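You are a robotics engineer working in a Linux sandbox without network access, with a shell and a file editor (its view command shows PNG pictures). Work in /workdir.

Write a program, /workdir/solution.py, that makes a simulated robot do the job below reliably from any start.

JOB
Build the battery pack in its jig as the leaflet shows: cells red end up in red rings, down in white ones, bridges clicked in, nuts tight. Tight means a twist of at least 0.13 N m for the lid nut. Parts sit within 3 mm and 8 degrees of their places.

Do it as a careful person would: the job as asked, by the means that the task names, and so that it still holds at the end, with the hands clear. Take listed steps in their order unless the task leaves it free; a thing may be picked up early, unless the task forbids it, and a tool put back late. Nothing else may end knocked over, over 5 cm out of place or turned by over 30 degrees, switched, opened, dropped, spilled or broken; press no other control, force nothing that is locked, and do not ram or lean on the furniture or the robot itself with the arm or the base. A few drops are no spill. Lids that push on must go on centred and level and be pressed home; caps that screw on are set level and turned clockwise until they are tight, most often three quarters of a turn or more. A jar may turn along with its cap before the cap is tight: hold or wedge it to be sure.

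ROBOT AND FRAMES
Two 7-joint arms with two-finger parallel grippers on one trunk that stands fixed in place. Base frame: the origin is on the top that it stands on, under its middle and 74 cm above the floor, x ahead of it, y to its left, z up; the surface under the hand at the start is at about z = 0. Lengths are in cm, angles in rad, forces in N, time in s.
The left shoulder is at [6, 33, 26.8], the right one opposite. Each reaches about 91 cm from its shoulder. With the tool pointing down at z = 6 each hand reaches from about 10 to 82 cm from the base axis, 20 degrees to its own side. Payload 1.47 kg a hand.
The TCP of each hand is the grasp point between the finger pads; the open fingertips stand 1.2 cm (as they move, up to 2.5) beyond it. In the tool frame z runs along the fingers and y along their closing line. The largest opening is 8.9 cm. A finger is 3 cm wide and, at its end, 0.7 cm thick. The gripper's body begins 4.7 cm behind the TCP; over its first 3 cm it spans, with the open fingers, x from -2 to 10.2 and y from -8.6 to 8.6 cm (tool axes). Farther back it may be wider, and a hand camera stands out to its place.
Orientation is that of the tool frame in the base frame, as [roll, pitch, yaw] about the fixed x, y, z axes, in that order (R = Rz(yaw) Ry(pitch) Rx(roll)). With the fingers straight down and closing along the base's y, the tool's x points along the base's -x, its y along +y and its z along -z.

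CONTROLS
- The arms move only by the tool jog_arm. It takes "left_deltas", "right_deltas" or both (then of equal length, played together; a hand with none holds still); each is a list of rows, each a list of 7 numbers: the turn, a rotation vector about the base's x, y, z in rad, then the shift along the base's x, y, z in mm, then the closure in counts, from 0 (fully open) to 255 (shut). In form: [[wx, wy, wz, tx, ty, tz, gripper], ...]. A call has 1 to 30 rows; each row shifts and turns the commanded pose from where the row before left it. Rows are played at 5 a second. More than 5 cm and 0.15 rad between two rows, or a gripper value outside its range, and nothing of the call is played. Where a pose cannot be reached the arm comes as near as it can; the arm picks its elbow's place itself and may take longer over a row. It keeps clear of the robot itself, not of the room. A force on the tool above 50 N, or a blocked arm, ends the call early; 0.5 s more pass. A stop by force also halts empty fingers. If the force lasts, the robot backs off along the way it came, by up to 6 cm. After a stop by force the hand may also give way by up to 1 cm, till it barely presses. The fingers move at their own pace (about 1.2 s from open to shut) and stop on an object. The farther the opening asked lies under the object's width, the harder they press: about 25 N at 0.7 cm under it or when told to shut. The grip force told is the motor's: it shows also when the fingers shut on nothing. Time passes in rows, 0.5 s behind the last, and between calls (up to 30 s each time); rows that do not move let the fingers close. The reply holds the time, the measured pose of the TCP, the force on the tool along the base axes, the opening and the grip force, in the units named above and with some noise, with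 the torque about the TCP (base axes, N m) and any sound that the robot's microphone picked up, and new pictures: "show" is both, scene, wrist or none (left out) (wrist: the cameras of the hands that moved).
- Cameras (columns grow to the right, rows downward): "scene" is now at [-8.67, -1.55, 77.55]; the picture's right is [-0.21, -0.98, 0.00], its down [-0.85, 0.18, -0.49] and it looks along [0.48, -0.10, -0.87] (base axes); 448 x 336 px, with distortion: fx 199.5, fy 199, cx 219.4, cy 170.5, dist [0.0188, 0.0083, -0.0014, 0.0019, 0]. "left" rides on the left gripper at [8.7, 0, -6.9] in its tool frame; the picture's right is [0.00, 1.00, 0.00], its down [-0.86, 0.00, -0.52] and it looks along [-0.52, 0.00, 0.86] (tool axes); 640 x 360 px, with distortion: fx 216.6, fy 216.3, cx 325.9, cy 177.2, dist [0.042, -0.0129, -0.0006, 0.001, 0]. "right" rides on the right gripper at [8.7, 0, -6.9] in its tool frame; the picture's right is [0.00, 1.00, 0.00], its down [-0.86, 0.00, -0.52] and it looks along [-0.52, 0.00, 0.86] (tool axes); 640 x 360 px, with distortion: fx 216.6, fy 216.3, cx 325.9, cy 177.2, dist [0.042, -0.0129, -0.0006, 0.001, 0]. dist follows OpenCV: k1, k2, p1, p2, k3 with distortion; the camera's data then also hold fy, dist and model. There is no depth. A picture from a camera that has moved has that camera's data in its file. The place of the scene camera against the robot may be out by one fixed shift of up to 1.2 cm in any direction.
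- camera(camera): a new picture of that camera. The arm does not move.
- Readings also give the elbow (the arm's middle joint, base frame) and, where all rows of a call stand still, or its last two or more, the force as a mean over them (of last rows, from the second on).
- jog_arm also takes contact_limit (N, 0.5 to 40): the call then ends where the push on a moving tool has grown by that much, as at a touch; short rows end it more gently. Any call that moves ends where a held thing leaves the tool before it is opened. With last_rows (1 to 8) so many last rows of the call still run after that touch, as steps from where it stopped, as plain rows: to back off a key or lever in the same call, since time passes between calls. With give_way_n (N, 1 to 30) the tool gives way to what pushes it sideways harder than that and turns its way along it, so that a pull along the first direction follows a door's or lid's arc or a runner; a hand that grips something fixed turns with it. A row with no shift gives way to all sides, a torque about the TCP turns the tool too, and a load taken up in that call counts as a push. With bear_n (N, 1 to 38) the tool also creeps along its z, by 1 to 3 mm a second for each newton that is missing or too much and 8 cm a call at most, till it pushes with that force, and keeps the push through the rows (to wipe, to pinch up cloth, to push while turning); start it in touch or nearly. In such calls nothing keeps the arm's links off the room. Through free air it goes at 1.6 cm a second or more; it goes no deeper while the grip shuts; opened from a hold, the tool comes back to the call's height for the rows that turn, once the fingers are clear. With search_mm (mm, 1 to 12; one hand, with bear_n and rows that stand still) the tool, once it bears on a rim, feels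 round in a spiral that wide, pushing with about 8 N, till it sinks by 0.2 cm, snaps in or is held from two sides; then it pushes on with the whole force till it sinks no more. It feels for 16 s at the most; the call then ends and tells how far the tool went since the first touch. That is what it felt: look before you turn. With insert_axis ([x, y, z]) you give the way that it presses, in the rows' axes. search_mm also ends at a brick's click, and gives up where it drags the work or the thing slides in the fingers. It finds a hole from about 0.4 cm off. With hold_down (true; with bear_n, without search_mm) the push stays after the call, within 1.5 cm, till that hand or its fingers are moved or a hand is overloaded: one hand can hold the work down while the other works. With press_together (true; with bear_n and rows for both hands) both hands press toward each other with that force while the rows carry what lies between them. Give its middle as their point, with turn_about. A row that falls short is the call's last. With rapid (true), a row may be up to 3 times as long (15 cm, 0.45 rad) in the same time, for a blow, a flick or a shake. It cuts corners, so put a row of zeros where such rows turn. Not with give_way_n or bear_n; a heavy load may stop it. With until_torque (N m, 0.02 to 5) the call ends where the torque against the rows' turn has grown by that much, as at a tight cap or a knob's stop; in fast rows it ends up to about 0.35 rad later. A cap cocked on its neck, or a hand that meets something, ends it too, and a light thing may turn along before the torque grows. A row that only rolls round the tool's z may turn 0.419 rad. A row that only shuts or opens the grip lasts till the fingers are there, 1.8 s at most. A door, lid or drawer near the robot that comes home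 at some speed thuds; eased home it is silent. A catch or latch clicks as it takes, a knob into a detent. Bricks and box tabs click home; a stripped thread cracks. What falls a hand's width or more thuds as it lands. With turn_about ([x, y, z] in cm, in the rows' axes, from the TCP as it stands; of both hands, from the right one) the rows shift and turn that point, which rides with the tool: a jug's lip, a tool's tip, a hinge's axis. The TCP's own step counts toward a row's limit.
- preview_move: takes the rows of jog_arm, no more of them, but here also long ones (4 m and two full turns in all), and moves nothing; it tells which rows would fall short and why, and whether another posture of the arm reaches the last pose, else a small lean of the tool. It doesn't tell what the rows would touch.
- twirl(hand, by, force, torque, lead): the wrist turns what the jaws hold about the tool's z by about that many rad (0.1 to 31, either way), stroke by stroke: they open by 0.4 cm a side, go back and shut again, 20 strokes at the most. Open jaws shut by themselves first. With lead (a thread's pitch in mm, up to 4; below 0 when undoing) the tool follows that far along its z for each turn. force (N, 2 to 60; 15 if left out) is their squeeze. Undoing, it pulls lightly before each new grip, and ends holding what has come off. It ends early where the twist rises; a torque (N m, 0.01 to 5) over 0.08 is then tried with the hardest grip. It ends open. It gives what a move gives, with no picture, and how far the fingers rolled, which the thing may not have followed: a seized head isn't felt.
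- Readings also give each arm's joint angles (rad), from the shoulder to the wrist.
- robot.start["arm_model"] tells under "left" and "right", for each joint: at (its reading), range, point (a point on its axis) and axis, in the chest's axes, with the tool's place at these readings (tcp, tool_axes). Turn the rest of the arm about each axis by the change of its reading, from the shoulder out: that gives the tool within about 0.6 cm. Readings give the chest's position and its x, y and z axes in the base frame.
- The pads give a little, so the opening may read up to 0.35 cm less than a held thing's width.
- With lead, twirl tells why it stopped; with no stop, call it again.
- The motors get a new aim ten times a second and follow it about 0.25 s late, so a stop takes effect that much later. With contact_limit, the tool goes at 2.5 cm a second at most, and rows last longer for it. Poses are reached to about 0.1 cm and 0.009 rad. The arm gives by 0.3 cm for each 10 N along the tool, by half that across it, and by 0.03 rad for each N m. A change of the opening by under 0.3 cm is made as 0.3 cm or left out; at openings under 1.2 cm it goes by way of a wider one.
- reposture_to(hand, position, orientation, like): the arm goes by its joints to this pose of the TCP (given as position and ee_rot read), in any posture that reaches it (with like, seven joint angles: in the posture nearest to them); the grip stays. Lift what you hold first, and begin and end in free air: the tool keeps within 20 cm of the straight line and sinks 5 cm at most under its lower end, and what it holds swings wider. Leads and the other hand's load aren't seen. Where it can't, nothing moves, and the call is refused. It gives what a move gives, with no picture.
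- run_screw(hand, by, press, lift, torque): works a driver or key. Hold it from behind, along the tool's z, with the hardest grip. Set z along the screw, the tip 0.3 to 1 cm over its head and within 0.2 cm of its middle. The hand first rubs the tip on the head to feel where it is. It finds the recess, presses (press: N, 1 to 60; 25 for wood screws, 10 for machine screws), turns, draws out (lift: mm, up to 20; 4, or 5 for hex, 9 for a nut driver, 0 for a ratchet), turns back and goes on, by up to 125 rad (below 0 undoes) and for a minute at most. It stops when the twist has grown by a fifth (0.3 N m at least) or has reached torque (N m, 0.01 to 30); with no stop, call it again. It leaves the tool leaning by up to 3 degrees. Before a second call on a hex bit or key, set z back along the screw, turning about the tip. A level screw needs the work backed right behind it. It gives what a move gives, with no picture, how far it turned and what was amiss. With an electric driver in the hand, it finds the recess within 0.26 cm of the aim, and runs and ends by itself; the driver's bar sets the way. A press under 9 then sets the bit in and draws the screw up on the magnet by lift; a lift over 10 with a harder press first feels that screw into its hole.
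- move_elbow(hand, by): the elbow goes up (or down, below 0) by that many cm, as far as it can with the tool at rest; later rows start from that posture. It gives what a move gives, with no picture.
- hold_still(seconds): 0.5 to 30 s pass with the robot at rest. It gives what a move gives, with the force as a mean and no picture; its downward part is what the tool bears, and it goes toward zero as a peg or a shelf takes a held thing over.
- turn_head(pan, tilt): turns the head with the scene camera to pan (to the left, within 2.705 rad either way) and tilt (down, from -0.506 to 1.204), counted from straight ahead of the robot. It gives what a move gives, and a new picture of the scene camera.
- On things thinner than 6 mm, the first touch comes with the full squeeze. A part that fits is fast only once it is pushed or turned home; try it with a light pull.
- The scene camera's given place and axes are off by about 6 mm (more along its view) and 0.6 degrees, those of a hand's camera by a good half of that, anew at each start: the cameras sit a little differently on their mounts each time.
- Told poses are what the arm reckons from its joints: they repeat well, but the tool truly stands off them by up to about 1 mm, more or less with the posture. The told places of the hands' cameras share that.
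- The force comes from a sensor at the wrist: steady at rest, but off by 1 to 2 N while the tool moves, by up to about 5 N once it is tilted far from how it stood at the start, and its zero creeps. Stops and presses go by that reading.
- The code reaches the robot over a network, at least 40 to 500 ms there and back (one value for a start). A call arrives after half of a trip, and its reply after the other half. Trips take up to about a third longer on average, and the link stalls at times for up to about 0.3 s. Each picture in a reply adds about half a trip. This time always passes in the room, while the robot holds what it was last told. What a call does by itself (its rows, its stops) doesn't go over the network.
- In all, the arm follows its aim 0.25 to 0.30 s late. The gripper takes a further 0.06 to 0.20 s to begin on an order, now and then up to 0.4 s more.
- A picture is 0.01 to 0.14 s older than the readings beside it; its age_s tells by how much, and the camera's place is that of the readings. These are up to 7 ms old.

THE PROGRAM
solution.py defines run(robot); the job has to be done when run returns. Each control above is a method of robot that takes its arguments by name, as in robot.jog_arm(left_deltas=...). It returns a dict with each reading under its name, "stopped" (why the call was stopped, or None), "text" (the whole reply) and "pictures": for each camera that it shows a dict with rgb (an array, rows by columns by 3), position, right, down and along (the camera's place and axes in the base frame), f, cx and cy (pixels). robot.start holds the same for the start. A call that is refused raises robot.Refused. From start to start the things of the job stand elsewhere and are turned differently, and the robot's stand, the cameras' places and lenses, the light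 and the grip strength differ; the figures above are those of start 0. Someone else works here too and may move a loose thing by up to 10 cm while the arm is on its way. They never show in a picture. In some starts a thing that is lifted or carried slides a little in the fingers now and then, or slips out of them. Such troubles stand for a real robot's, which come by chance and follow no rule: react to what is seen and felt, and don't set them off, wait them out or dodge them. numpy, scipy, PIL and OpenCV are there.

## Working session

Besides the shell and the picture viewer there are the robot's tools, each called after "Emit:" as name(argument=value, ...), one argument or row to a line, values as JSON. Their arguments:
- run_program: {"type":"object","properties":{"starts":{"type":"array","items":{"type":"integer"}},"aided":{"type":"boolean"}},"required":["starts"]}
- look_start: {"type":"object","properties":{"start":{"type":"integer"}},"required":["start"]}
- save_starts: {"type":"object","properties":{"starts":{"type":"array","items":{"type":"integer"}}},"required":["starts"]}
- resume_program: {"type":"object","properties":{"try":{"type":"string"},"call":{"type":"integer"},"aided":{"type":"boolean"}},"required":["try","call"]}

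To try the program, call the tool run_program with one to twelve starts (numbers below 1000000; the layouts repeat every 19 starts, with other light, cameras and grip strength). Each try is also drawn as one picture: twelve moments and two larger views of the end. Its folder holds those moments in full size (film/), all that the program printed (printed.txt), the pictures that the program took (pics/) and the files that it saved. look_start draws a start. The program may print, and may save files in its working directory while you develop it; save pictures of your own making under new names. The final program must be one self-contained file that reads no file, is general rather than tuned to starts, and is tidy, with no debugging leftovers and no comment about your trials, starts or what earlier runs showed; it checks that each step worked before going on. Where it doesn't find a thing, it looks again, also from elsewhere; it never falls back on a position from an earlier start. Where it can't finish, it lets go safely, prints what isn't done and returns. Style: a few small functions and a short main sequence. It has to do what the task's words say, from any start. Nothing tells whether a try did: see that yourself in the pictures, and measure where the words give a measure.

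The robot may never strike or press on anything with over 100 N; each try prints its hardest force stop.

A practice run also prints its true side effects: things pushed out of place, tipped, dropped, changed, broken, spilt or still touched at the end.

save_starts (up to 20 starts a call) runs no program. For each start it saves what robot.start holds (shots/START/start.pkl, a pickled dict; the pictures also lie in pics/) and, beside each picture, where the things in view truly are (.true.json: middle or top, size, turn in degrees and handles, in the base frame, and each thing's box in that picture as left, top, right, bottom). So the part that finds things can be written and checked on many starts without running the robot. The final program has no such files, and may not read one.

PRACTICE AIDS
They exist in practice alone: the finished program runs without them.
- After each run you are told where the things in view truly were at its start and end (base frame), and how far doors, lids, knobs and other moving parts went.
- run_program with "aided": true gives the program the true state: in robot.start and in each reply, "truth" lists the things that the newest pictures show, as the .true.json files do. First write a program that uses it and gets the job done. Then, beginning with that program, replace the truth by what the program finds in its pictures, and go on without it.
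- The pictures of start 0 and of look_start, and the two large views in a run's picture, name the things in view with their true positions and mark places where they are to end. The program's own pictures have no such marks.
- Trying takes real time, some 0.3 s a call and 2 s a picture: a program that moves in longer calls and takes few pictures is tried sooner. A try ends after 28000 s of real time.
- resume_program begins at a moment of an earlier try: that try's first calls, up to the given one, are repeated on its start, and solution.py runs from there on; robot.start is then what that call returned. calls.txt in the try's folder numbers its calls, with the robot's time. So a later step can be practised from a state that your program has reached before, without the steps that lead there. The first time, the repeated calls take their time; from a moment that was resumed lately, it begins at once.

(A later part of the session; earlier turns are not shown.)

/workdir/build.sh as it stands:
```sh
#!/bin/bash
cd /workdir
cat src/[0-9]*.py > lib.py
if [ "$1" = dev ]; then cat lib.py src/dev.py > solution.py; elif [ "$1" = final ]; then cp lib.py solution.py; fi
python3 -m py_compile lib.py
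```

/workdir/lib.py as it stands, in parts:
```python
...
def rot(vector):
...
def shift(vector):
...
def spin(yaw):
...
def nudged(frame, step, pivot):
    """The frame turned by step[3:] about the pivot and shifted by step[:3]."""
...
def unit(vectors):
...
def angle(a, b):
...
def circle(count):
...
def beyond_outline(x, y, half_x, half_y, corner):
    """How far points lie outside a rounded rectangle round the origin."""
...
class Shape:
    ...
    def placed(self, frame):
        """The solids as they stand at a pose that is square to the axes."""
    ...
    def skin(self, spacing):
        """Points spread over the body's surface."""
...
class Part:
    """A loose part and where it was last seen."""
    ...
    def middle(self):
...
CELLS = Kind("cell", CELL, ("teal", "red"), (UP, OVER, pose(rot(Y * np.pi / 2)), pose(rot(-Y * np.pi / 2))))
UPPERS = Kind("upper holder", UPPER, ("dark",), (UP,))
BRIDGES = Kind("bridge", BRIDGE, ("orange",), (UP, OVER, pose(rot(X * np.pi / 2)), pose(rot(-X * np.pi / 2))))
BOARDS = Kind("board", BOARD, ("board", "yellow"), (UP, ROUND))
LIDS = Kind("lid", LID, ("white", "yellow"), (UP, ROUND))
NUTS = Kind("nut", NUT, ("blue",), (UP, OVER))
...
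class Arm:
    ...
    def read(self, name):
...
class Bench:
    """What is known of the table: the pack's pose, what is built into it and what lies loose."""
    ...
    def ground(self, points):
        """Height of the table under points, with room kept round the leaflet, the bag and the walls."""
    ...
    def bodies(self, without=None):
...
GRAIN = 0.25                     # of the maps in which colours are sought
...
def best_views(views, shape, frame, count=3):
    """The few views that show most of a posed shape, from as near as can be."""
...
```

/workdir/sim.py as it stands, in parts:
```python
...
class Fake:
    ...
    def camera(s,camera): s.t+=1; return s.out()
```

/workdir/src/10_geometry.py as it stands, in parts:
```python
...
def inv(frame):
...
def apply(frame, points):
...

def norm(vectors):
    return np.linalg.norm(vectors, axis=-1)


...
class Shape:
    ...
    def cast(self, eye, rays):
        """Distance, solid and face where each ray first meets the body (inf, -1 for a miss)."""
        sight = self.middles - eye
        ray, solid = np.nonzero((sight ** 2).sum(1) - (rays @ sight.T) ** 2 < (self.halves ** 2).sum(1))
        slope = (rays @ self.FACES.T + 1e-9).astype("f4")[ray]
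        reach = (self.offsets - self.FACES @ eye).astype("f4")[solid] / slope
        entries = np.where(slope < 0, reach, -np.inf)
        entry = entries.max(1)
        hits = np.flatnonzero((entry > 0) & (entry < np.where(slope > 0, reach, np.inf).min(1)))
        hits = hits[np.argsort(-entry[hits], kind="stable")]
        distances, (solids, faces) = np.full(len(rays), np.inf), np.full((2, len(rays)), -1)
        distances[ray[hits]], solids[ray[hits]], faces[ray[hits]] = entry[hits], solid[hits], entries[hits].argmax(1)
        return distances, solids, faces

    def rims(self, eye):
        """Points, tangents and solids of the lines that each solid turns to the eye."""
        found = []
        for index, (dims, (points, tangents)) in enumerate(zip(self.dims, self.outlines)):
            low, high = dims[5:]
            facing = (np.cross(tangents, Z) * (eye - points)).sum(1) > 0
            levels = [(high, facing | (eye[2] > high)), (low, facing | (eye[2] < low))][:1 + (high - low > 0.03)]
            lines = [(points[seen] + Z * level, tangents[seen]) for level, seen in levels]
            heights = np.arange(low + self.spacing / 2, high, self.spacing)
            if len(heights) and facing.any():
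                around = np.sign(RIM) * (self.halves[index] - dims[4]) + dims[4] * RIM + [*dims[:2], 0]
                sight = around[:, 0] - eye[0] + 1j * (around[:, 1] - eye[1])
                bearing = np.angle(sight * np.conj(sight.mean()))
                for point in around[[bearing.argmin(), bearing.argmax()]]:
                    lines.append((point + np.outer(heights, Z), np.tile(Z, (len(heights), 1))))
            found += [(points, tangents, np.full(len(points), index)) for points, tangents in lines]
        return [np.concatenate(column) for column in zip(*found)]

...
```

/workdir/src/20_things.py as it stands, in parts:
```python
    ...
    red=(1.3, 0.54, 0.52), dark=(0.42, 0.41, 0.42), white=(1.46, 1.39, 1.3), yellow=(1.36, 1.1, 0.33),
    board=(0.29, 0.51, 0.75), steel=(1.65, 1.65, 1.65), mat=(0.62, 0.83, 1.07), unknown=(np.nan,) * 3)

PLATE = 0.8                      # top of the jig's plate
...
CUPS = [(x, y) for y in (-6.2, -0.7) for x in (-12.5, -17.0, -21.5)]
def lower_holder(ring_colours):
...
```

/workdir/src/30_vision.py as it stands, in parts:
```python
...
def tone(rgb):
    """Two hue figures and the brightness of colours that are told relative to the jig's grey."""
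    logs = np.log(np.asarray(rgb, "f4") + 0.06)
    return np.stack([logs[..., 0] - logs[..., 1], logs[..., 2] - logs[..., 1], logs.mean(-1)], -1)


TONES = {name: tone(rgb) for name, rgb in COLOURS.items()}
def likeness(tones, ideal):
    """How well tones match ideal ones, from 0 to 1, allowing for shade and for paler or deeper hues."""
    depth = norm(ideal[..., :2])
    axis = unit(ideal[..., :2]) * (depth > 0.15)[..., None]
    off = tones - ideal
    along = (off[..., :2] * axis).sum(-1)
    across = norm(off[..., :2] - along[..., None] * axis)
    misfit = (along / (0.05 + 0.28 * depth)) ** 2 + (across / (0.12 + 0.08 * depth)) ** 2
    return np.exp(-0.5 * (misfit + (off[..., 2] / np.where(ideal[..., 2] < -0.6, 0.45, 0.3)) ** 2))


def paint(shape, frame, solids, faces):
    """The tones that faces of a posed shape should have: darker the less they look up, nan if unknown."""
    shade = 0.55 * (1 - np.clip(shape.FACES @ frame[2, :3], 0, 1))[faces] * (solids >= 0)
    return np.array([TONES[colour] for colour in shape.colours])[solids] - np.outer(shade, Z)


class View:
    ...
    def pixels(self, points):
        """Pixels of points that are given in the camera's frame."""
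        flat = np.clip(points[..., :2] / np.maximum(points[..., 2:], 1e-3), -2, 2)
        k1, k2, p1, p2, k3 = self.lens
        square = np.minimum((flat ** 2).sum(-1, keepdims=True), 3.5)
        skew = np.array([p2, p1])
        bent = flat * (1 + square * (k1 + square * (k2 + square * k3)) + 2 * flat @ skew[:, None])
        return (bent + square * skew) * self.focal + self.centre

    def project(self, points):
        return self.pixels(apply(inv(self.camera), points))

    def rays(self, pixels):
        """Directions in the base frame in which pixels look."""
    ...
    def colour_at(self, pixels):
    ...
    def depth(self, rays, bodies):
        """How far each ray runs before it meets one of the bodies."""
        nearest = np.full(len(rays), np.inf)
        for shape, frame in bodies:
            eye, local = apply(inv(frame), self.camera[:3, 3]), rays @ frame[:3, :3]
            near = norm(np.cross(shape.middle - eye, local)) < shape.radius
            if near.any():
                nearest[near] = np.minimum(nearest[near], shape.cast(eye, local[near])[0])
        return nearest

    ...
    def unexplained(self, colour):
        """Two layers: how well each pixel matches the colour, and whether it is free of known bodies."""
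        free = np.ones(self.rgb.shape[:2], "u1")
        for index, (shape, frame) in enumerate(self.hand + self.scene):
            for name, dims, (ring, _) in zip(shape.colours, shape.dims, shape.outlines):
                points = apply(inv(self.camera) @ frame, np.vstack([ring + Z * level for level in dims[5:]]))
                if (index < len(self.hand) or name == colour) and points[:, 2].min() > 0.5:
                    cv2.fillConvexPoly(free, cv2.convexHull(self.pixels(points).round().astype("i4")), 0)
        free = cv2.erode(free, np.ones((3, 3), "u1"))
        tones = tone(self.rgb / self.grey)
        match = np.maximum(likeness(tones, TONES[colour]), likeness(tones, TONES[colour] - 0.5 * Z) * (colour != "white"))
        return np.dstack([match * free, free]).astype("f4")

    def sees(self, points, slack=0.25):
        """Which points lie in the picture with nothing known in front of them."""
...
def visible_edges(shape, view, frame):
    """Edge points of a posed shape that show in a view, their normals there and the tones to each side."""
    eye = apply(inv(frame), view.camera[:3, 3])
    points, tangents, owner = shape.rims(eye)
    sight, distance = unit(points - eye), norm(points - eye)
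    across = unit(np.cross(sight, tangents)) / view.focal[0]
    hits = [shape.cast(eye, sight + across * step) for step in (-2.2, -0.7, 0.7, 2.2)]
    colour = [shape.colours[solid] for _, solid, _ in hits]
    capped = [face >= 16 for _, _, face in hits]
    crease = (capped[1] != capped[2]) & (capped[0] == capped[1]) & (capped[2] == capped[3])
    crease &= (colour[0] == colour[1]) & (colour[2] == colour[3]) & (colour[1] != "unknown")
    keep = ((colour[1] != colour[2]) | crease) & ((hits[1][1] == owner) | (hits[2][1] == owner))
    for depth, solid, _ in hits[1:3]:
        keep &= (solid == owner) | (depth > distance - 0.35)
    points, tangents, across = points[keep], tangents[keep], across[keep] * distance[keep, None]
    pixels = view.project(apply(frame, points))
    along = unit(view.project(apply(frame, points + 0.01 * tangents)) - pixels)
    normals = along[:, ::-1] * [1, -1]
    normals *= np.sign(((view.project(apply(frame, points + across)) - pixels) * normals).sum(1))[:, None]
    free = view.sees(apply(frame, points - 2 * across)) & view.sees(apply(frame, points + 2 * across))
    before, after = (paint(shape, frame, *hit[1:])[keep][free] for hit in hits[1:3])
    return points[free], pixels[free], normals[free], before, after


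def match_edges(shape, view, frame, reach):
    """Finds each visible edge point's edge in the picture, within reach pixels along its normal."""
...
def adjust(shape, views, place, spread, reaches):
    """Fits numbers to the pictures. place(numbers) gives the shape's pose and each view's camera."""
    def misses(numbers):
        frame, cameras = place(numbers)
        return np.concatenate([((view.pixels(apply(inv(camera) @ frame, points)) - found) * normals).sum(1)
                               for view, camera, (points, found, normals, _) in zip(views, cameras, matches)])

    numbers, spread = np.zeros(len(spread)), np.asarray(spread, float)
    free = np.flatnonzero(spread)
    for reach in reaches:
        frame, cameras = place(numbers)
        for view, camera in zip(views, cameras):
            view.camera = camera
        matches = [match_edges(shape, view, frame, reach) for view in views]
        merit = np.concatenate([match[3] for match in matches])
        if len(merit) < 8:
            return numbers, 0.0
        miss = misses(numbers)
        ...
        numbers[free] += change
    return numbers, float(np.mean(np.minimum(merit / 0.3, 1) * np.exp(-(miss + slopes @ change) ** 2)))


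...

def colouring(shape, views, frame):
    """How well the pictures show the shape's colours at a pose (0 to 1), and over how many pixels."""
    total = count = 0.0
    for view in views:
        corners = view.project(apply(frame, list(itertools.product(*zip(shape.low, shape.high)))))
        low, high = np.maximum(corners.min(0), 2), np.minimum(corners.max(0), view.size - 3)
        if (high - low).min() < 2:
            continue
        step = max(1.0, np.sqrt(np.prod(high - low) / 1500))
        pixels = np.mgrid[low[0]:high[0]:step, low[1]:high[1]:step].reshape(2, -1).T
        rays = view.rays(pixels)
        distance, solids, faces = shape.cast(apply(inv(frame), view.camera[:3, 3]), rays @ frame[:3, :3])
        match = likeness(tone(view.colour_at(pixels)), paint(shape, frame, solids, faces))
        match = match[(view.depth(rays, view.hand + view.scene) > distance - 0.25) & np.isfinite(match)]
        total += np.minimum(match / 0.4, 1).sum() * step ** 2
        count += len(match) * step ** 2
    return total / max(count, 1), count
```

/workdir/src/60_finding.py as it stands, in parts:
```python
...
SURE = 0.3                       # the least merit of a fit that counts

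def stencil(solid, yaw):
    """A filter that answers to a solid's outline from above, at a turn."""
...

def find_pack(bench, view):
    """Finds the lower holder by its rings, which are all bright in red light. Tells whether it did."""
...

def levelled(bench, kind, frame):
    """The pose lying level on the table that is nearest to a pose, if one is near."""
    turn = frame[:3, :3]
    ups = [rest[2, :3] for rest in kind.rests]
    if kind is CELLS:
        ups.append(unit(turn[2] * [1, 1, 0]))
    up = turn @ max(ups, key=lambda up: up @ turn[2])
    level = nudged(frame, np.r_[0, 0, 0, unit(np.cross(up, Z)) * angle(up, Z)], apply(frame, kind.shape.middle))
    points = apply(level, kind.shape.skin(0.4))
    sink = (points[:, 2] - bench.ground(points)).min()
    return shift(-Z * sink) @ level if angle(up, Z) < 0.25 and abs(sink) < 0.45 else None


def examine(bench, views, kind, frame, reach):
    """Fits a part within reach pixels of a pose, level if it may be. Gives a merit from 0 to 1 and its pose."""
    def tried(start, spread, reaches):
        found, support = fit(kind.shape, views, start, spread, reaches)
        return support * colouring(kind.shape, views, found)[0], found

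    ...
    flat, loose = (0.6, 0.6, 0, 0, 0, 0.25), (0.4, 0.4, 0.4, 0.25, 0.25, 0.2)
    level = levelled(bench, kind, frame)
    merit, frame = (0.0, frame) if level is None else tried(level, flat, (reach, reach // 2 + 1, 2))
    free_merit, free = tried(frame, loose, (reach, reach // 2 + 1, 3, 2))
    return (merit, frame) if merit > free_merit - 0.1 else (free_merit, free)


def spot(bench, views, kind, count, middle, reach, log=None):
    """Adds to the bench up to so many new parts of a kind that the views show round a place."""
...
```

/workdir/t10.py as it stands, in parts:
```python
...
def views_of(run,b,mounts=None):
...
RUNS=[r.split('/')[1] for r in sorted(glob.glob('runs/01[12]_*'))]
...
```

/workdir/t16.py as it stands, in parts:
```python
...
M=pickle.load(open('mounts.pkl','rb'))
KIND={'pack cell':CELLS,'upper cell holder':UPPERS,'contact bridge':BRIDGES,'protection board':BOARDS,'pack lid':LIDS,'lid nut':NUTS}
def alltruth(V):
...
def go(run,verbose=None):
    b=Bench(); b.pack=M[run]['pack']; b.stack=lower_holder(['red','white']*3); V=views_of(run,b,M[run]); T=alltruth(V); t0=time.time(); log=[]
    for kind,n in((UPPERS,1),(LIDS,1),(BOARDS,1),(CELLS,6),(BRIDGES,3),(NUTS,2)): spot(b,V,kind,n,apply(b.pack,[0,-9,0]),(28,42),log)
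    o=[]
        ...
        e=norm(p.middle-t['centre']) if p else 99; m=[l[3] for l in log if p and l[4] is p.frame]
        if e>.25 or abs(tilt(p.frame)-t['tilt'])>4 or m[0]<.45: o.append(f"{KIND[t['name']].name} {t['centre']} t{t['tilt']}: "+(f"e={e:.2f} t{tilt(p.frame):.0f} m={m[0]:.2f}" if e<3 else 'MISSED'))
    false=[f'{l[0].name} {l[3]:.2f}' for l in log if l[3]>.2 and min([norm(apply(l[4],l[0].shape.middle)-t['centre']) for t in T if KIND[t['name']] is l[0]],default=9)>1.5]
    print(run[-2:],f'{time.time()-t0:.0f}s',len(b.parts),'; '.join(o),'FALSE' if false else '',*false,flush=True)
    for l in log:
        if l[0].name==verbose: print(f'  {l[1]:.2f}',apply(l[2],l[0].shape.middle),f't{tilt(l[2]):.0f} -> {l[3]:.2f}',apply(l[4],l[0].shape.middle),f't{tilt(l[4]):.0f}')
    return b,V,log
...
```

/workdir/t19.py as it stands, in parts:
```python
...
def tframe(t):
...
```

```bash
cd /workdir && export OMP_NUM_THREADS=1 && python3 - <<'E'
p='src/10_geometry.py'; s=open(p).read()
s=s.replace('''def norm(vectors):
    return np.linalg.norm(vectors, axis=-1)
''','''def dot(a, b):
    return np.einsum("...i,...i", a, b)


def norm(vectors):
    return np.sqrt(dot(vectors, vectors))
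''')
s=s.replace("ray, solid = np.nonzero((sight ** 2).sum(1) - (rays @ sight.T) ** 2 < (self.halves ** 2).sum(1))","ray, solid = np.nonzero(dot(sight, sight) - (rays @ sight.T) ** 2 < dot(self.halves, self.halves))")
s=s.replace("facing = (np.cross(tangents, Z) * (eye - points)).sum(1) > 0","facing = dot(tangents[:, 1::-1] * [1, -1], (eye - points)[:, :2]) > 0")
open(p,'w').write(s)
p='src/30_vision.py'; s=open(p).read()
s=s.replace('''    logs = np.log(np.asarray(rgb, "f4") + 0.06)
    return np.stack([logs[..., 0] - logs[..., 1], logs[..., 2] - logs[..., 1], logs.mean(-1)], -1)''',
'''    return np.log(np.asarray(rgb, "f4") + 0.06) @ np.array([[1, 0, 1 / 3], [-1, -1, 1 / 3], [0, 1, 1 / 3]], "f4")''')
a=s.index('    depth = norm(ideal'); b=s.index('def paint')
s=s[:a]+'''    red, blue, light = np.moveaxis(ideal.astype("f4"), -1, 0)
    depth = np.hypot(red, blue) + 1e-6
    redder, bluer, lighter = tones[..., 0] - red, tones[..., 1] - blue, tones[..., 2] - light
    along = (redder * red + bluer * blue) / depth / np.maximum(0.05 + 0.28 * depth, 0.12)
    across = (redder * blue - bluer * red) / depth / (0.12 + 0.08 * depth)
    return np.exp(-0.5 * (along ** 2 + across ** 2 + (lighter / (0.3 + 0.15 * (light < -0.6))) ** 2))


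'''+s[b:]
a=s.index('        flat = np.clip(points'); b=s.index('    def project')
s=s[:a]+'''        x, y = (np.clip(points[..., axis] / np.maximum(points[..., 2], 1e-3), -2, 2) for axis in (0, 1))
        k1, k2, p1, p2, k3 = self.lens
        square = np.minimum(x * x + y * y, 3.5)
        swell = 1 + square * (k1 + square * (k2 + square * k3)) + 2 * (p2 * x + p1 * y)
        return np.stack([x * swell + square * p2, y * swell + square * p1], -1) * self.focal + self.centre

'''+s[b:]
s=s.replace('''            eye, local = apply(inv(frame), self.camera[:3, 3]), rays @ frame[:3, :3]
            near = norm(np.cross(shape.middle - eye, local)) < shape.radius
            if near.any():
                nearest[near] = np.minimum(nearest[near], shape.cast(eye, local[near])[0])''',
'''            sight = apply(frame, shape.middle) - self.camera[:3, 3]
            near = sight @ sight - (rays @ sight) ** 2 < shape.radius ** 2
            if near.any():
                eye = apply(inv(frame), self.camera[:3, 3])
                nearest[near] = np.minimum(nearest[near], shape.cast(eye, rays[near] @ frame[:3, :3])[0])''')
s=s.replace('''    free = view.sees(apply(frame, points - 2 * across)) & view.sees(apply(frame, points + 2 * across))''',
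'''    free = view.sees(apply(frame, np.vstack([points - 2 * across, points + 2 * across]))).reshape(2, -1).all(0)''')
s=s.replace('''    hits = [shape.cast(eye, sight + across * step) for step in (-2.2, -0.7, 0.7, 2.2)]
    colour = [shape.colours[solid] for _, solid, _ in hits]
    capped = [face >= 16 for _, _, face in hits]
''','''    rays = np.vstack([sight + across * step for step in (-2.2, -0.7, 0.7, 2.2)])
    depths, solids, faces = (found.reshape(4, -1) for found in shape.cast(eye, rays))
    colour, capped = shape.colours[solids], faces >= 16
''')
s=s.replace('''((hits[1][1] == owner) | (hits[2][1] == owner))
    for depth, solid, _ in hits[1:3]:
        keep &= (solid == owner) | (depth > distance - 0.35)
''','''(solids[1:3] == owner).any(0)
    keep &= ((solids == owner) | (depths > distance - 0.35))[1:3].all(0)
''')
s=s.replace("(paint(shape, frame, *hit[1:])[keep][free] for hit in hits[1:3])","(paint(shape, frame, solids[side], faces[side])[keep][free] for side in (1, 2))")
open(p,'w').write(s)
E
./build.sh && python3 -m cProfile -s tottime t16.py 21 cell | head -55 | cut -c1-420
```

```text
21 28s 13 cell [19.0, 24.9, 0.9] t90: e=0.43 t92 m=0.54; cell [22.3, 3.0, 4.1] t180: MISSED; cell [27.8, 3.0, 4.1] t180: e=0.17 t180 m=0.43; upper holder [37.4, 18.3, 2.1] t0: e=1.70 t0 m=0.31; bridge [8.8, -13.7, 0.7] t0: e=0.42 t2 m=0.66 FALSE upper holder 0.26 upper holder 0.31 lid 0.33 board 0.49 board 0.27 board 0.27 nut 0.32
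  0.47 [18.923 26.094  0.883] t90 -> 0.54 [18.826 25.269  0.757] t92
  0.43 [22.173  7.595  4.049] t0 -> 0.62 [22.191  7.606  4.049] t0
  0.42 [27.673  7.345  4.049] t0 -> 0.60 [27.699  7.636  4.049] t0
  0.32 [18.923 24.596  0.883] t90 -> 0.26 [18.848 23.925  0.883] t90
  0.29 [28.173 12.846  1.683] t90 -> 0.07 [28.26  12.51   1.683] t90
  0.28 [27.673 12.095  3.981] t180 -> 0.46 [27.7   12.137  3.981] t180
  0.27 [27.923  7.594  1.683] t90 -> 0.07 [28.136  7.296  1.683] t90
  0.26 [19.173 24.095  3.249] t0 -> 0.09 [18.922 24.381  3.249] t0
  0.26 [21.923  7.594  1.683] t90 -> 0.04 [21.959  7.335  1.683] t90
  0.24 [27.673 12.845  4.049] t0 -> 0.11 [27.722 12.368  4.049] t0
  0.23 [ 29.423 -44.154   0.883] t90 -> 0.01 [ 29.302 -44.128   0.883] t90
  0.23 [18.047 26.159  0.883] t90 -> 0.16 [17.958 25.283  0.883] t90
  0.23 [19.173 22.595  3.249] t0 -> 0.08 [18.962 22.687  3.249] t0
  0.22 [ 29.423 -53.404  13.883] t90 -> 0.00 [ 29.423 -53.404  13.883] t90
  0.22 [27.673  3.095  4.049] t0 -> 0.09 [27.692  2.917  4.049] t0
  0.22 [ 30.798 -44.468   0.883] t90 -> 0.00 [ 30.798 -44.468   0.883] t90
  0.22 [27.673 10.845  3.981] t180 -> 0.07 [27.502 10.597  3.981] t180
  0.22 [18.923 23.844  0.883] t90 -> 0.34 [18.904 24.448  1.087] t83
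  0.21 [22.673  6.595  4.049] t0 -> 0.06 [22.572  6.443  4.049] t0
  0.21 [27.673  2.595  3.981] t180 -> 0.43 [27.707  3.071  3.981] t180
  0.21 [ 28.014 -44.043   0.883] t90 -> 0.02 [ 27.986 -43.503   0.883] t90
         2593581 function calls (2578687 primitive calls) in 29.177 seconds

   Ordered by: internal time

   ncalls  tottime  percall  cumtime  percall filename:lineno(function)
     5283    2.527    0.000    4.426    0.001 lib.py:130(cast)
    12771    2.252    0.000    4.126    0.000 lib.py:321(pixels)
     4365    2.202    0.001    2.494    0.001 lib.py:289(likeness)
      210    2.107    0.010    2.107    0.010 {filter2D}
    42059    1.233    0.000    1.273    0.000 lib.py:40(apply)
    45283    1.114    0.000    1.114    0.000 {method 'reduce' of 'numpy.ufunc' objects}
     3438    1.003    0.000    1.003    0.000 {remap}
      981    0.967    0.001    1.701    0.002 lib.py:144(rims)
       81    0.962    0.012    3.601    0.044 lib.py:367(unexplained)
      981    0.751    0.001   12.083    0.012 lib.py:410(match_edges)
    38313    0.728    0.000    1.346    0.000 lib.py:323(<genexpr>)
     1701    0.673    0.000    3.799    0.002 lib.py:347(depth)
      981    0.496    0.001    8.194    0.008 lib.py:387(visible_edges)
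     1362    0.490    0.000    0.738    0.001 lib.py:281(tone)
    31859    0.476    0.000    0.501    0.000 _methods.py:98(_clip)
    12771    0.419    0.000    0.456    0.000 shape_base.py:380(stack)
    21648    0.402    0.000    0.873    0.000 lib.py:36(inv)
    25159    0.402    0.000    0.402    0.000 {built-in method numpy._core._multiarray_umath.c_einsum}
    97220    0.373    0.000    0.373    0.000 {built-in method numpy.asarray}
    26850    0.294    0.000    0.294    0.000 {method 'astype' of 'numpy.ndarray' objects}
    24547    0.259    0.000    0.344    0.000 _twodim_base_impl.py:176(eye)
       93    0.251    0.003   14.503    0.156 lib.py:434(adjust)
     2241    0.241    0.000    0.391    0.000 lib.py:299(paint)
    25159    0.235    0.000    0.757    0.000 lib.py:54(dot)
     3231    0.232    0.000    0.683    0.000 lib.py:342(colour_at)
    10659    0.201    0.000    0.201    0.000 {method 'nonzero' of 'numpy.ndarray' objects}
    24206    0.198    0.000    0.538    0.000 lib.py:26(pose)
    31859    0.184    0.000    0.848    0.000 fromnumeric.py:2241(clip)
```

```bash
cd /workdir && export OMP_NUM_THREADS=1 && cat > t20.py <<'E'
from t16 import *
run=[r for r in RUNS if r.endswith(sys.argv[1])][0]
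b=Bench(); b.pack=M[run]['pack']; b.stack=lower_holder(['red','white']*3); V=views_of(run,b,M[run])
spots = np.mgrid[-28:28:GRAIN, -42:42:GRAIN, 0:1][..., 0].transpose(1, 2, 0) + apply(b.pack,[0,-9,0]); spots[...,2]=b.ground(spots)
ims=[]
for c,h in(('dark',1.4),('white',1.4),('yellow',1.8),('board',.2),('teal',1.5),('teal',4),('red',6.3),('blue',1.3),('orange',1.4)):
    L=[v.unexplained(c) for v in V]
    tot=sum(cv2.remap(l, v.project(spots + Z * h).astype("f4"), None, cv2.INTER_LINEAR) for v,l in zip(V,L))
    im=(tot[...,0]/(tot[...,1]+.3)*255)[::-1,::-1].astype('u1').copy(); cv2.putText(im,f'{c} {h}',(3,12),0,.45,255); ims.append(cv2.resize(im,None,fx=1.4,fy=1.4))
cv2.imwrite('v/a.png',np.vstack([np.hstack(ims[i:i+3]) for i in(0,3,6)]))
E
python3 t20.py 21
```

```text
(no output)
```

View /workdir/v/a.png

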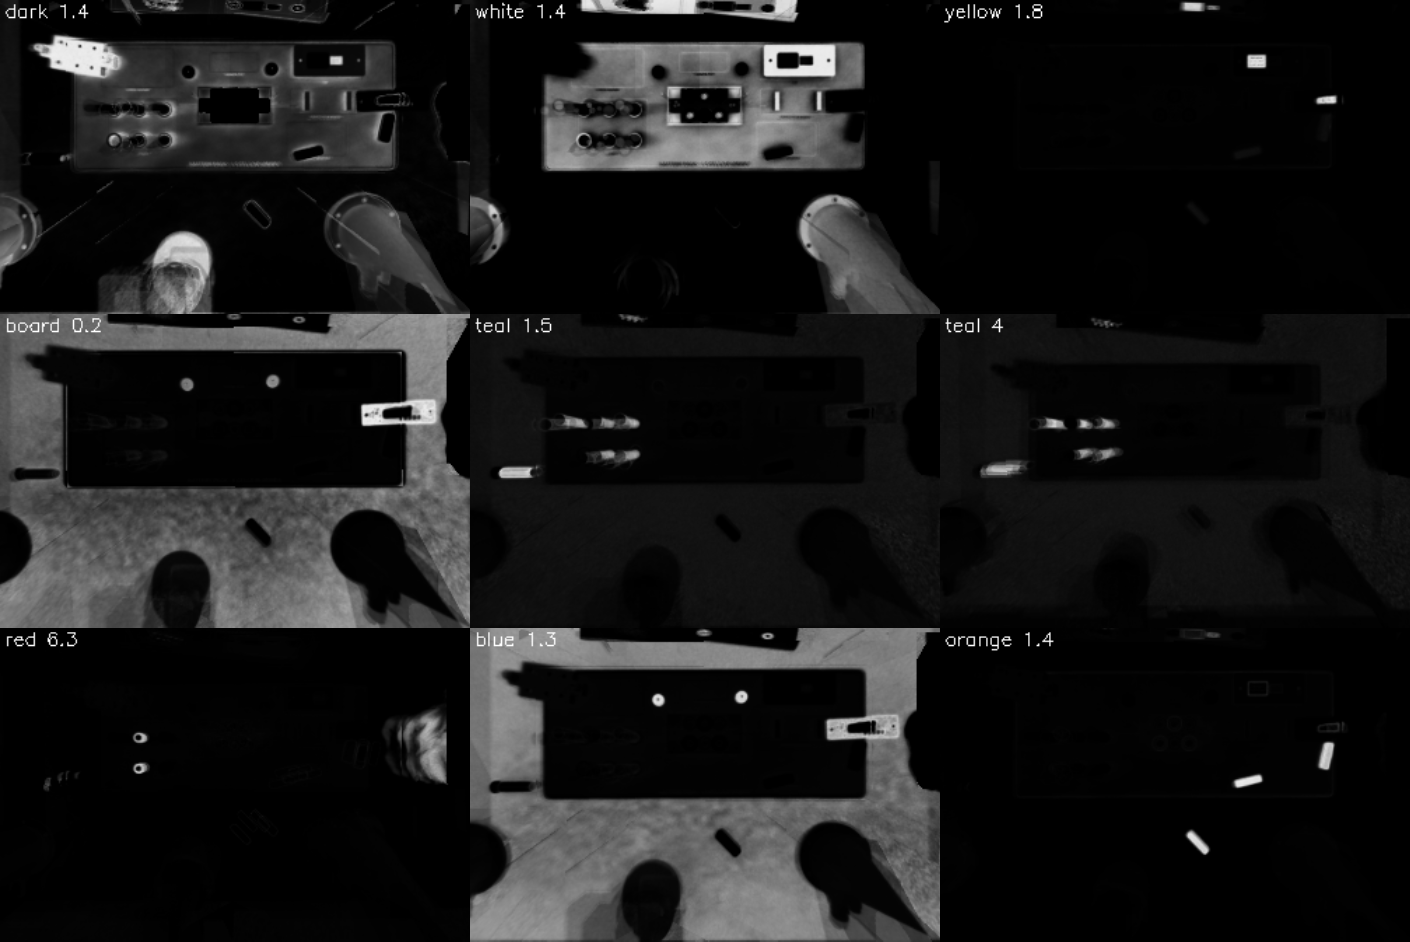

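```bash
cd /workdir && export OMP_NUM_THREADS=1 && python3 - <<'E'
p='src/20_things.py'; s=open(p).read()
s=s.replace("mat=(0.62, 0.83, 1.07), unknown=(np.nan,) * 3)","mat=(0.62, 0.83, 1.07), plate=(1, 1, 1),\n    unknown=(np.nan,) * 3)")
open(p,'w').write(s)
p='src/30_vision.py'; s=open(p).read()
a=s.index('        tones = tone(self.rgb / self.grey)'); b=s.index('        return np.dstack([match * free')
s=s[:a]+'''        tones = tone(self.rgb / self.grey)
        match = likeness(tones, TONES[colour] - 0.4 * Z * (colour in ("teal", "red")))
        match *= match > np.maximum(likeness(tones, TONES["mat"]), likeness(tones, TONES["plate"] - 0.1 * Z))
'''+s[b:]
a=s.index('def colouring')
s=s[:a]+'''def colouring(shape, views, frame):
    """How well the pictures show each of the shape's main colours at a pose, from 0 to 1."""
    matches, colours = [np.zeros(0)], [[]]
    for view in views:
        corners = view.project(apply(frame, list(itertools.product(*zip(shape.low, shape.high)))))
        low, high = np.maximum(corners.min(0), 2), np.minimum(corners.max(0), view.size - 3)
        if (high - low).min() < 2:
            continue
        step = max(1.0, np.sqrt(np.prod(high - low) / 1500))
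        pixels = np.mgrid[low[0]:high[0]:step, low[1]:high[1]:step].reshape(2, -1).T
        rays = view.rays(pixels)
        distance, solids, faces = shape.cast(apply(inv(frame), view.camera[:3, 3]), rays @ frame[:3, :3])
        match = likeness(tone(view.colour_at(pixels)), paint(shape, frame, solids, faces))
        seen = (view.depth(rays, view.hand + view.scene) > distance - 0.25) & np.isfinite(match)
        matches.append(np.minimum(match[seen] / 0.3, 1))
        colours.append(shape.colours[solids[seen]])
    matches, colours = np.concatenate(matches), np.concatenate(colours)
    shares = [matches[colours == colour].mean() for colour in set(colours) if np.mean(colours == colour) > 0.06]
    return float(np.prod(shares) ** (1 / len(shares))) if len(matches) > 20 else 0.0
'''
open(p,'w').write(s)
p='src/60_finding.py'; s=open(p).read()
a=s.index('def stencil('); b=s.index('def find_pack')
s=s[:a]+'''def stencil(solids, yaw):
    """A filter that answers to the outline of some solids from above, at a turn."""
    dims = np.array([solid[1:6] for solid in solids])
    reach = int((norm(abs(dims[:, :2]) + dims[:, 2:4]).max() + 1) / GRAIN)
    spots = np.mgrid[-reach:reach + 1, -reach:reach + 1].transpose(1, 2, 0) * GRAIN @ rot(Z * yaw)[:2, :2]
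    beyond = np.min([beyond_outline(spots[..., 0] - x, spots[..., 1] - y, *size) for x, y, *size in dims], 0)
    inside, round_it = beyond < 0, (beyond > 0.3) & (beyond < 1)
    return (inside / inside.sum() - 0.7 * round_it / round_it.sum()).astype("f4")


def guesses(bench, views, kind, count, middle, reach):
    """Rough poses at which the views show a kind's colours, for each way it can lie, the likeliest first."""
    spots = np.mgrid[-reach[0]:reach[0]:GRAIN, -reach[1]:reach[1]:GRAIN, 0:1][..., 0].transpose(1, 2, 0)
    spots += [*middle[:2], PLATE / 2]
    layers = {colour: [view.unexplained(colour) for view in views] for colour in kind.keys}

    @functools.cache
    def heat(colour, height):
        total = sum(cv2.remap(layer, view.project(spots + Z * height).astype("f4"), None, cv2.INTER_LINEAR)
                    for view, layer in zip(views, layers[colour]))
        return total[..., 0] / (total[..., 1] + 0.3) * (bench.ground(spots) < 1)

    found = []
    for rest in kind.rests:
        keys = [[solid for solid in kind.shape.placed(rest) if solid[0] == colour] for colour in kind.keys]
        heats = [heat(colour, round(max(high - 0.2, low) if high - low < 2.5 else (low + high) / 2, 1))
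                 for (colour, *_, low, high), *_ in keys]
        half_x, half_y = keys[0][0][3:5]
        yaws = np.arange(12 if abs(half_x - half_y) > 0.1 else 1) * np.pi / 12
        scores = np.array([np.mean([cv2.filter2D(layer, -1, stencil(key, yaw)) for key, layer in zip(keys, heats)], 0)
                           for yaw in yaws])
        for _ in range(count):
            turn, row, column = np.unravel_index(scores.argmax(), scores.shape)
            place = [*spots[row, column, :2], bench.ground(spots[row, column])]
            found.append((scores.max(), shift(place) @ spin(yaws[turn]) @ rest))
            scores[:, norm(spots - spots[row, column]) < 0.5 + max(half_x, half_y) * 0.6] = 0
    found.sort(key=lambda guess: -guess[0])
    return [frame for score, frame in found if score > 0.1]


'''+s[b:]
s=s.replace("colouring(kind.shape, views, found)[0]","colouring(kind.shape, views, found)")
a=s.index('def levelled('); b=s.index('def examine')
s=s[:a]+'''def levelled(bench, kind, frame):
    """The pose, set level on the table in the nearest way in which the part can lie."""
    turn = frame[:3, :3]
    ups = [rest[2, :3] for rest in kind.rests] + [unit(turn[2] * [1, 1, 0])] * (kind is CELLS)
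    up = turn @ max(ups, key=lambda up: up @ turn[2])
    level = nudged(frame, np.r_[0, 0, 0, unit(np.cross(up, Z)) * angle(up, Z)], apply(frame, kind.shape.middle))
    points = apply(level, kind.shape.skin(0.4))
    return shift(Z * (bench.ground(points) - points[:, 2]).max()) @ level


'''+s[b:]
s=s.replace('''    level = levelled(bench, kind, frame)
    merit, frame = (0.0, frame) if level is None else tried(level, flat, (reach, reach // 2 + 1, 2))
    free_merit, free = tried(frame, loose, (reach, reach // 2 + 1, 3, 2))
''','''    merit, frame = tried(levelled(bench, kind, frame), flat, (reach, reach // 2 + 1, 2))
    if merit < 0.08:
        return merit, frame
    free_merit, free = tried(frame, loose, (reach, reach // 2 + 1, 3, 2))
''')
a=s.index('def spot(')
s=s[:a]+'''def adopt(bench, views, kind, count, starts):
    """Adds to the bench up to so many new parts of a kind that the views show near the given poses."""
    fitted = [examine(bench, views, kind, frame, 6) for frame in starts]
    LOG.extend((kind, 0, r, *f) for r, f in zip(starts, fitted))
    for merit, frame in sorted(fitted, key=lambda result: -result[0]):
        core = apply(frame, kind.shape.middles[:1])
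        apart = all(shape.distance(apply(inv(other), core)) > 0.1 for shape, other in bench.bodies()[1:])
        if count and merit > SURE and apart:
            bench.parts.append(Part(kind, frame))
            count -= 1
    for view in views:
        view.scene = bench.bodies()


LOG = []
'''
open(p,'w').write(s)
p='t16.py'; s=open(p).read()
a=s.index('    for kind,n in(('); b=s.index('    o=[]')
s=s[:a]+'''    LOG.clear(); log=LOG
    adopt(b,V,CELLS,6,[b.pack@shift([*c,0])@r for c in CUPS for r in CELLS.rests[:2]])
    for kind,n in((UPPERS,1),(LIDS,1),(BOARDS,1),(CELLS,6-len(b.parts)),(BRIDGES,3),(NUTS,2)): adopt(b,V,kind,n,guesses(b,V,kind,n+1,apply(b.pack,[0,-9,0]),(28,42))[:3*n+1])
'''+s[b:]
s=s.replace("if e>.25 or","if e>.4 or")
open(p,'w').write(s)
E
./build.sh && time python3 t16.py
```

```text
22 22s 11 cell [11.5, 19.0, 0.9] t90: MISSED; cell [22.3, 8.0, 4.1] t180: e=0.14 t180 m=0.31; cell [27.8, 17.0, 4.1] t180: e=0.13 t180 m=0.41; cell [27.8, 8.0, 4.1] t180: e=0.14 t180 m=0.33; board [29.0, -20.2, 2.5] t18: e=0.42 t16 m=0.66; bridge [21.8, -29.3, 1.5] t0: e=0.79 t8 m=0.70; bridge [17.4, -11.5, 1.3] t9: MISSED; bridge [22.4, -1.5, 1.5] t0: MISSED FALSE upper holder 0.30 lid 0.29 board 0.36 nut 0.31
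21 22s 13 cell [19.0, 24.9, 0.9] t90: MISSED; cell [22.3, 3.0, 4.1] t180: e=0.16 t180 m=0.45; bridge [8.8, -13.7, 0.7] t0: MISSED FALSE upper holder 0.33 lid 0.35 board 0.51 nut 0.38
24 21s 12 cell [27.3, 3.0, 4.1] t180: e=0.18 t180 m=0.36; cell [32.8, 12.0, 4.1] t180: e=0.21 t180 m=0.44; cell [32.8, 3.0, 4.1] t180: e=0.21 t180 m=0.37; bridge [24.4, -16.9, 1.5] t0: MISSED; bridge [24.5, -10.6, 1.5] t0: MISSED FALSE lid 0.28 board 0.26 bridge 0.23 bridge 0.20 bridge 0.21 nut 0.33
23 22s 13 cell [22.3, 18.0, 4.1] t180: e=0.16 t180 m=0.34; cell [27.8, 18.0, 4.1] t180: e=0.15 t180 m=0.36; bridge [19.6, 2.9, 1.5] t0: MISSED; nut [34.9, 8.4, 1.5] t0: e=0.49 t2 m=0.83 FALSE lid 0.28 board 0.38 nut 0.32
25 22s 12 cell [20.5, 12.4, 3.3] t0: MISSED; cell [27.3, 3.0, 4.1] t180: e=0.20 t180 m=0.36; cell [32.8, 12.0, 4.1] t180: e=0.13 t180 m=0.39; cell [32.8, 3.0, 4.1] t180: e=0.13 t180 m=0.43; bridge [23.8, -15.5, 1.5] t0: e=0.52 t90 m=0.40; bridge [24.3, -9.6, 1.5] t0: MISSED; nut [42.1, -13.8, 1.5] t0: e=0.35 t5 m=0.81 FALSE lid 0.25 board 0.50 nut 0.30
26 22s 13 cell [32.8, 27.0, 4.1] t180: e=0.20 t180 m=0.42; cell [32.8, 18.0, 4.1] t180: e=0.17 t180 m=0.43; bridge [16.0, 6.6, 0.7] t0: MISSED FALSE lid 0.33 board 0.47 nut 0.31
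29 19s 13 cell [22.3, 8.0, 4.1] t180: e=0.13 t180 m=0.41; bridge [19.8, -5.2, 1.5] t0: MISSED FALSE lid 0.38 board 0.46 nut 0.35
28 21s 12 cell [22.3, 8.0, 4.1] t180: MISSED; cell [27.8, 17.0, 4.1] t180: e=0.20 t180 m=0.40; cell [27.8, 8.0, 4.1] t180: e=0.16 t180 m=0.38; bridge [19.6, -9.7, 1.5] t0: MISSED; bridge [22.8, -3.2, 1.5] t0: e=0.12 t90 m=0.33; nut [41.2, -7.1, 1.0] t45: e=0.24 t0 m=0.42 FALSE lid 0.34 nut 0.46
30 19s 13 cell [27.3, 13.0, 4.1] t180: e=0.13 t180 m=0.39; cell [32.8, 22.0, 4.1] t180: e=0.21 t180 m=0.37; cell [32.8, 13.0, 4.1] t180: e=0.13 t180 m=0.37; bridge [19.3, -20.1, 0.9] t6: e=0.29 t18 m=0.72; bridge [26.1, 2.7, 1.5] t0: MISSED FALSE lid 0.36 board 0.46 nut 0.28
33 21s 14 cell [27.3, 8.0, 4.1] t180: e=0.13 t180 m=0.31; cell [32.8, 17.0, 4.1] t180: e=0.17 t180 m=0.42; cell [32.8, 8.0, 4.1] t180: e=0.15 t180 m=0.38; bridge [26.8, -4.3, 1.5] t0: MISSED FALSE lid 0.36 lid 0.32 board 0.31 nut 0.31
34 21s 13 cell [27.3, 3.0, 4.1] t180: e=0.28 t180 m=0.38; cell [32.8, 3.0, 4.1] t180: e=0.21 t180 m=0.33; bridge [15.3, -14.9, 0.7] t0: MISSED; nut [46.4, -9.6, 1.0] t38: e=0.16 t0 m=0.42 FALSE upper holder 0.31 board 0.40 nut 0.29
35 21s 13 cell [22.3, 18.0, 4.1] t180: e=0.14 t180 m=0.40; cell [27.8, 27.0, 4.1] t180: e=0.15 t180 m=0.37; cell [27.8, 18.0, 4.1] t180: e=0.16 t180 m=0.41; bridge [14.7, -13.9, 0.7] t90: MISSED; bridge [25.9, -6.6, 1.5] t0: e=0.30 t7 m=0.71 FALSE lid 0.30 board 0.31
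36 18s 12 cell [27.3, 3.0, 4.1] t180: e=0.15 t180 m=0.42; cell [32.8, 3.0, 4.1] t180: e=0.13 t180 m=0.40; bridge [24.9, -11.0, 1.5] t0: MISSED; bridge [27.9, -32.3, 1.5] t0: e=0.09 t9 m=0.82; bridge [19.4, -30.2, 0.7] t180: MISSED FALSE lid 0.35 board 0.50 bridge 0.20 nut 0.28
37 21s 13 cell [27.3, 13.0, 4.1] t180: e=0.18 t180 m=0.41; cell [32.8, 13.0, 4.1] t180: e=0.16 t180 m=0.43; bridge [14.5, -14.0, 0.7] t0: e=0.12 t0 m=0.44; bridge [20.0, -0.5, 0.7] t90: MISSED FALSE lid 0.34 board 0.38 nut 0.32
38 19s 13 cell [27.3, 8.0, 4.1] t180: e=0.18 t180 m=0.37; cell [32.8, 17.0, 4.1] t180: e=0.12 t180 m=0.45; cell [32.8, 8.0, 4.1] t180: e=0.18 t180 m=0.30; board [32.3, -31.1, 2.3] t6: e=0.72 t0 m=0.46; bridge [31.2, -14.6, 1.5] t0: MISSED; bridge [22.3, -10.8, 1.5] t0: MISSED; bridge [24.0, -33.0, 1.5] t0: e=0.42 t0 m=0.67 FALSE upper holder 0.30 lid 0.25 board 0.34 nut 0.29
real	2m44.446s
user	4m51.378s
sys	0m7.026s
```

```bash
cd /workdir && export OMP_NUM_THREADS=1 && cat >> off.py <<'E'
def draw_matches(items,out,cols=4,S0=300,reach=2):
    ims=[]
    for view,shape,frame,label in items:
        c=view.project(apply(frame,shape.middle)); cs=view.project(apply(frame,list(itertools.product(*zip(shape.low,shape.high)))))
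        h=float(np.clip(abs(cs-c).max()*1.1,15,200)); S=S0/2/h; M=np.array([[-S,0,S0/2+S*c[0]],[0,-S,S0/2+S*c[1]]])
        im=cv2.warpAffine(np.clip(view.rgb[:,:,::-1],0,255).astype('u1'),M,(S0,S0),flags=cv2.INTER_CUBIC)
        P,found,n,merit=match_edges(shape,view,frame,reach)
        for p,f,m in zip(view.project(apply(frame,P)),found,merit):
            q,r=(M@np.r_[p,1]*16).astype(int),(M@np.r_[f,1]*16).astype(int); k=min(m/.3,1); col=(0,int(255*k),int(255*(1-k)))
            cv2.line(im,tuple(q),tuple(r),col,1,cv2.LINE_AA,4); cv2.circle(im,tuple(q),20,col,-1,cv2.LINE_AA,4)
        cv2.putText(im,str(label),(3,14),0,.5,(0,255,255),1); ims.append(im)
    while len(ims)%cols: ims.append(np.zeros_like(ims[0]))
    cv2.imwrite(out,np.vstack([np.hstack(ims[i:i+cols]) for i in range(0,len(ims),cols)]))
E
cat > t21.py <<'E'
from t19 import *
run=[r for r in RUNS if r.endswith(sys.argv[1])][0]
b=Bench(); b.pack=M[run]['pack']; b.stack=lower_holder(['red','white']*3); V=views_of(run,b,M[run]); T=alltruth(V); items=[]
for t in [t for t in T if t['tilt']==180][:2]+[t for t in T if t['name']=='protection board' or t['name'].startswith('upper')]:
    k,f=tframe(t); m,g=examine(b,V,k,f,4); vs=best_views(V,k.shape,g); print(m,colouring(k.shape,vs,g))
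    items+=[(v,k.shape,g,'') for v in vs]
draw_matches(items,'v/a.png',6,250)
E
python3 t21.py 38
```

```text
0.3754155603669559 0.8284819328909087
0.4516751378842507 0.8407629288556779
0.6486984278711374 0.9905063654198575
0.34982843351705517 0.7356480657568732
```

View /workdir/v/a.png

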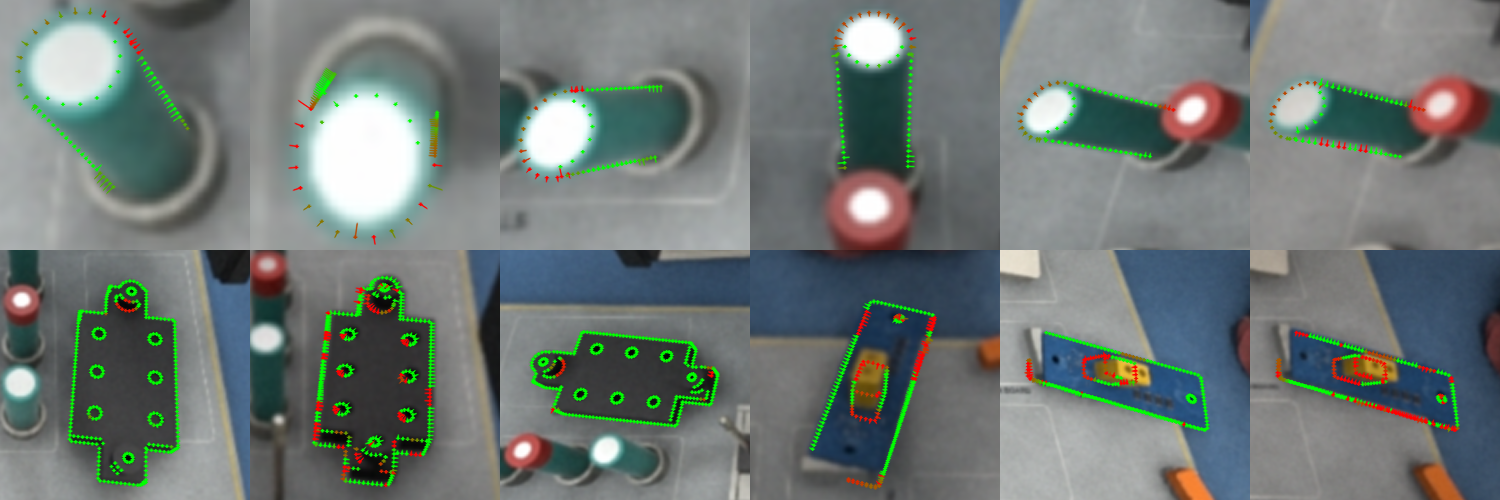

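```bash
cd /workdir && export OMP_NUM_THREADS=1 && python3 - <<'E'
p='src/60_finding.py'; s=open(p).read()
s=s.replace('''    found.sort(key=lambda guess: -guess[0])
    return [frame for score, frame in found if score > 0.1]''','''    least = max(0.12, 0.6 * sorted(score for score, _ in found)[::-1][min(count * len(kind.rests), len(found)) // 2])
    return [frame for score, frame in found if score > least]''')
s=s.replace('''    least = max(0.12, 0.6 * sorted(score for score, _ in found)[::-1][min(count * len(kind.rests), len(found)) // 2])
    return [frame for score, frame in found if score > least]''','''    LOG2.append(sorted([round(float(s),2) for s,_ in found])[::-1])
    return [frame for score, frame in found if score > 0.15]''').replace("LOG = []","LOG = []; LOG2 = []").replace(", the likeliest first","")
open(p,'w').write(s)
p='src/30_vision.py'; s=open(p).read()
s=s.replace("np.exp(-(miss + slopes @ change) ** 2)","np.exp(-0.5 * (miss + slopes @ change) ** 2)")
open(p,'w').write(s)
p='t16.py'; s=open(p).read()
s=s.replace("(28,42))[:3*n+1])","(28,42)))").replace("guesses(b,V,kind,n+1,","guesses(b,V,kind,n+(kind is NUTS),").replace("m[0]<.45","m[0]<.4")
s=s.replace("for t in T if KIND[t['name']] is l[0]],default=9)>1.5]","for t in T],default=9)>4]")
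s=s.replace("    for l in log:\n        if l[0].name==verbose","    if verbose: print(LOG2)\n    for l in log:\n        if l[0].name==verbose")
open(p,'w').write(s)
E
./build.sh && time python3 t16.py
```

```text
22 17s 12 cell [11.5, 19.0, 0.9] t90: MISSED; cell [22.3, 8.0, 4.1] t180: e=0.14 t180 m=0.39; board [29.0, -20.2, 2.5] t18: e=0.42 t16 m=0.74; bridge [21.8, -29.3, 1.5] t0: e=0.79 t8 m=0.79; bridge [17.4, -11.5, 1.3] t9: e=0.47 t9 m=0.83; bridge [22.4, -1.5, 1.5] t0: MISSED FALSE lid 0.33 nut 0.39
21 18s 13 cell [19.0, 24.9, 0.9] t90: MISSED; bridge [8.8, -13.7, 0.7] t0: e=0.42 t2 m=0.74 FALSE nut 0.46
24 20s 12 bridge [24.4, -16.9, 1.5] t0: MISSED; bridge [24.5, -10.6, 1.5] t0: MISSED FALSE nut 0.40
23 20s 13 bridge [19.6, 2.9, 1.5] t0: MISSED 
25 18s 13 cell [20.5, 12.4, 3.3] t0: MISSED FALSE lid 0.27 nut 0.34
26 18s 13 bridge [16.0, 6.6, 0.7] t0: MISSED 
28 17s 12 cell [22.3, 8.0, 4.1] t180: e=0.16 t180 m=0.35; bridge [19.6, -9.7, 1.5] t0: MISSED; bridge [22.8, -3.2, 1.5] t0: MISSED; nut [41.2, -7.1, 1.0] t45: e=0.24 t0 m=0.51 FALSE nut 0.54
29 17s 14 bridge [19.8, -5.2, 1.5] t0: MISSED FALSE nut 0.40
30 17s 13 bridge [19.3, -20.1, 0.9] t6: e=0.29 t18 m=0.79; bridge [26.1, 2.7, 1.5] t0: MISSED 
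33 19s 14 cell [27.3, 8.0, 4.1] t180: e=0.13 t180 m=0.38; bridge [26.8, -4.3, 1.5] t0: MISSED FALSE nut 0.38
34 19s 14 bridge [15.3, -14.9, 0.7] t0: MISSED; nut [46.4, -9.6, 1.0] t38: e=0.16 t0 m=0.50 FALSE nut 0.35
35 18s 14 bridge [14.7, -13.9, 0.7] t90: MISSED; bridge [25.9, -6.6, 1.5] t0: e=0.30 t7 m=0.80 
36 20s 12 bridge [24.9, -11.0, 1.5] t0: MISSED; bridge [19.4, -30.2, 0.7] t180: MISSED FALSE lid 0.40 nut 0.33
37 20s 14 bridge [20.0, -0.5, 0.7] t90: MISSED 
38 19s 13 cell [32.8, 8.0, 4.1] t180: e=0.18 t180 m=0.36; board [32.3, -31.1, 2.3] t6: e=0.72 t0 m=0.54; bridge [31.2, -14.6, 1.5] t0: MISSED; bridge [22.3, -10.8, 1.5] t0: MISSED; bridge [24.0, -33.0, 1.5] t0: e=0.42 t0 m=0.74 FALSE nut 0.35
real	2m29.310s
user	4m16.025s
sys	0m6.399s
```

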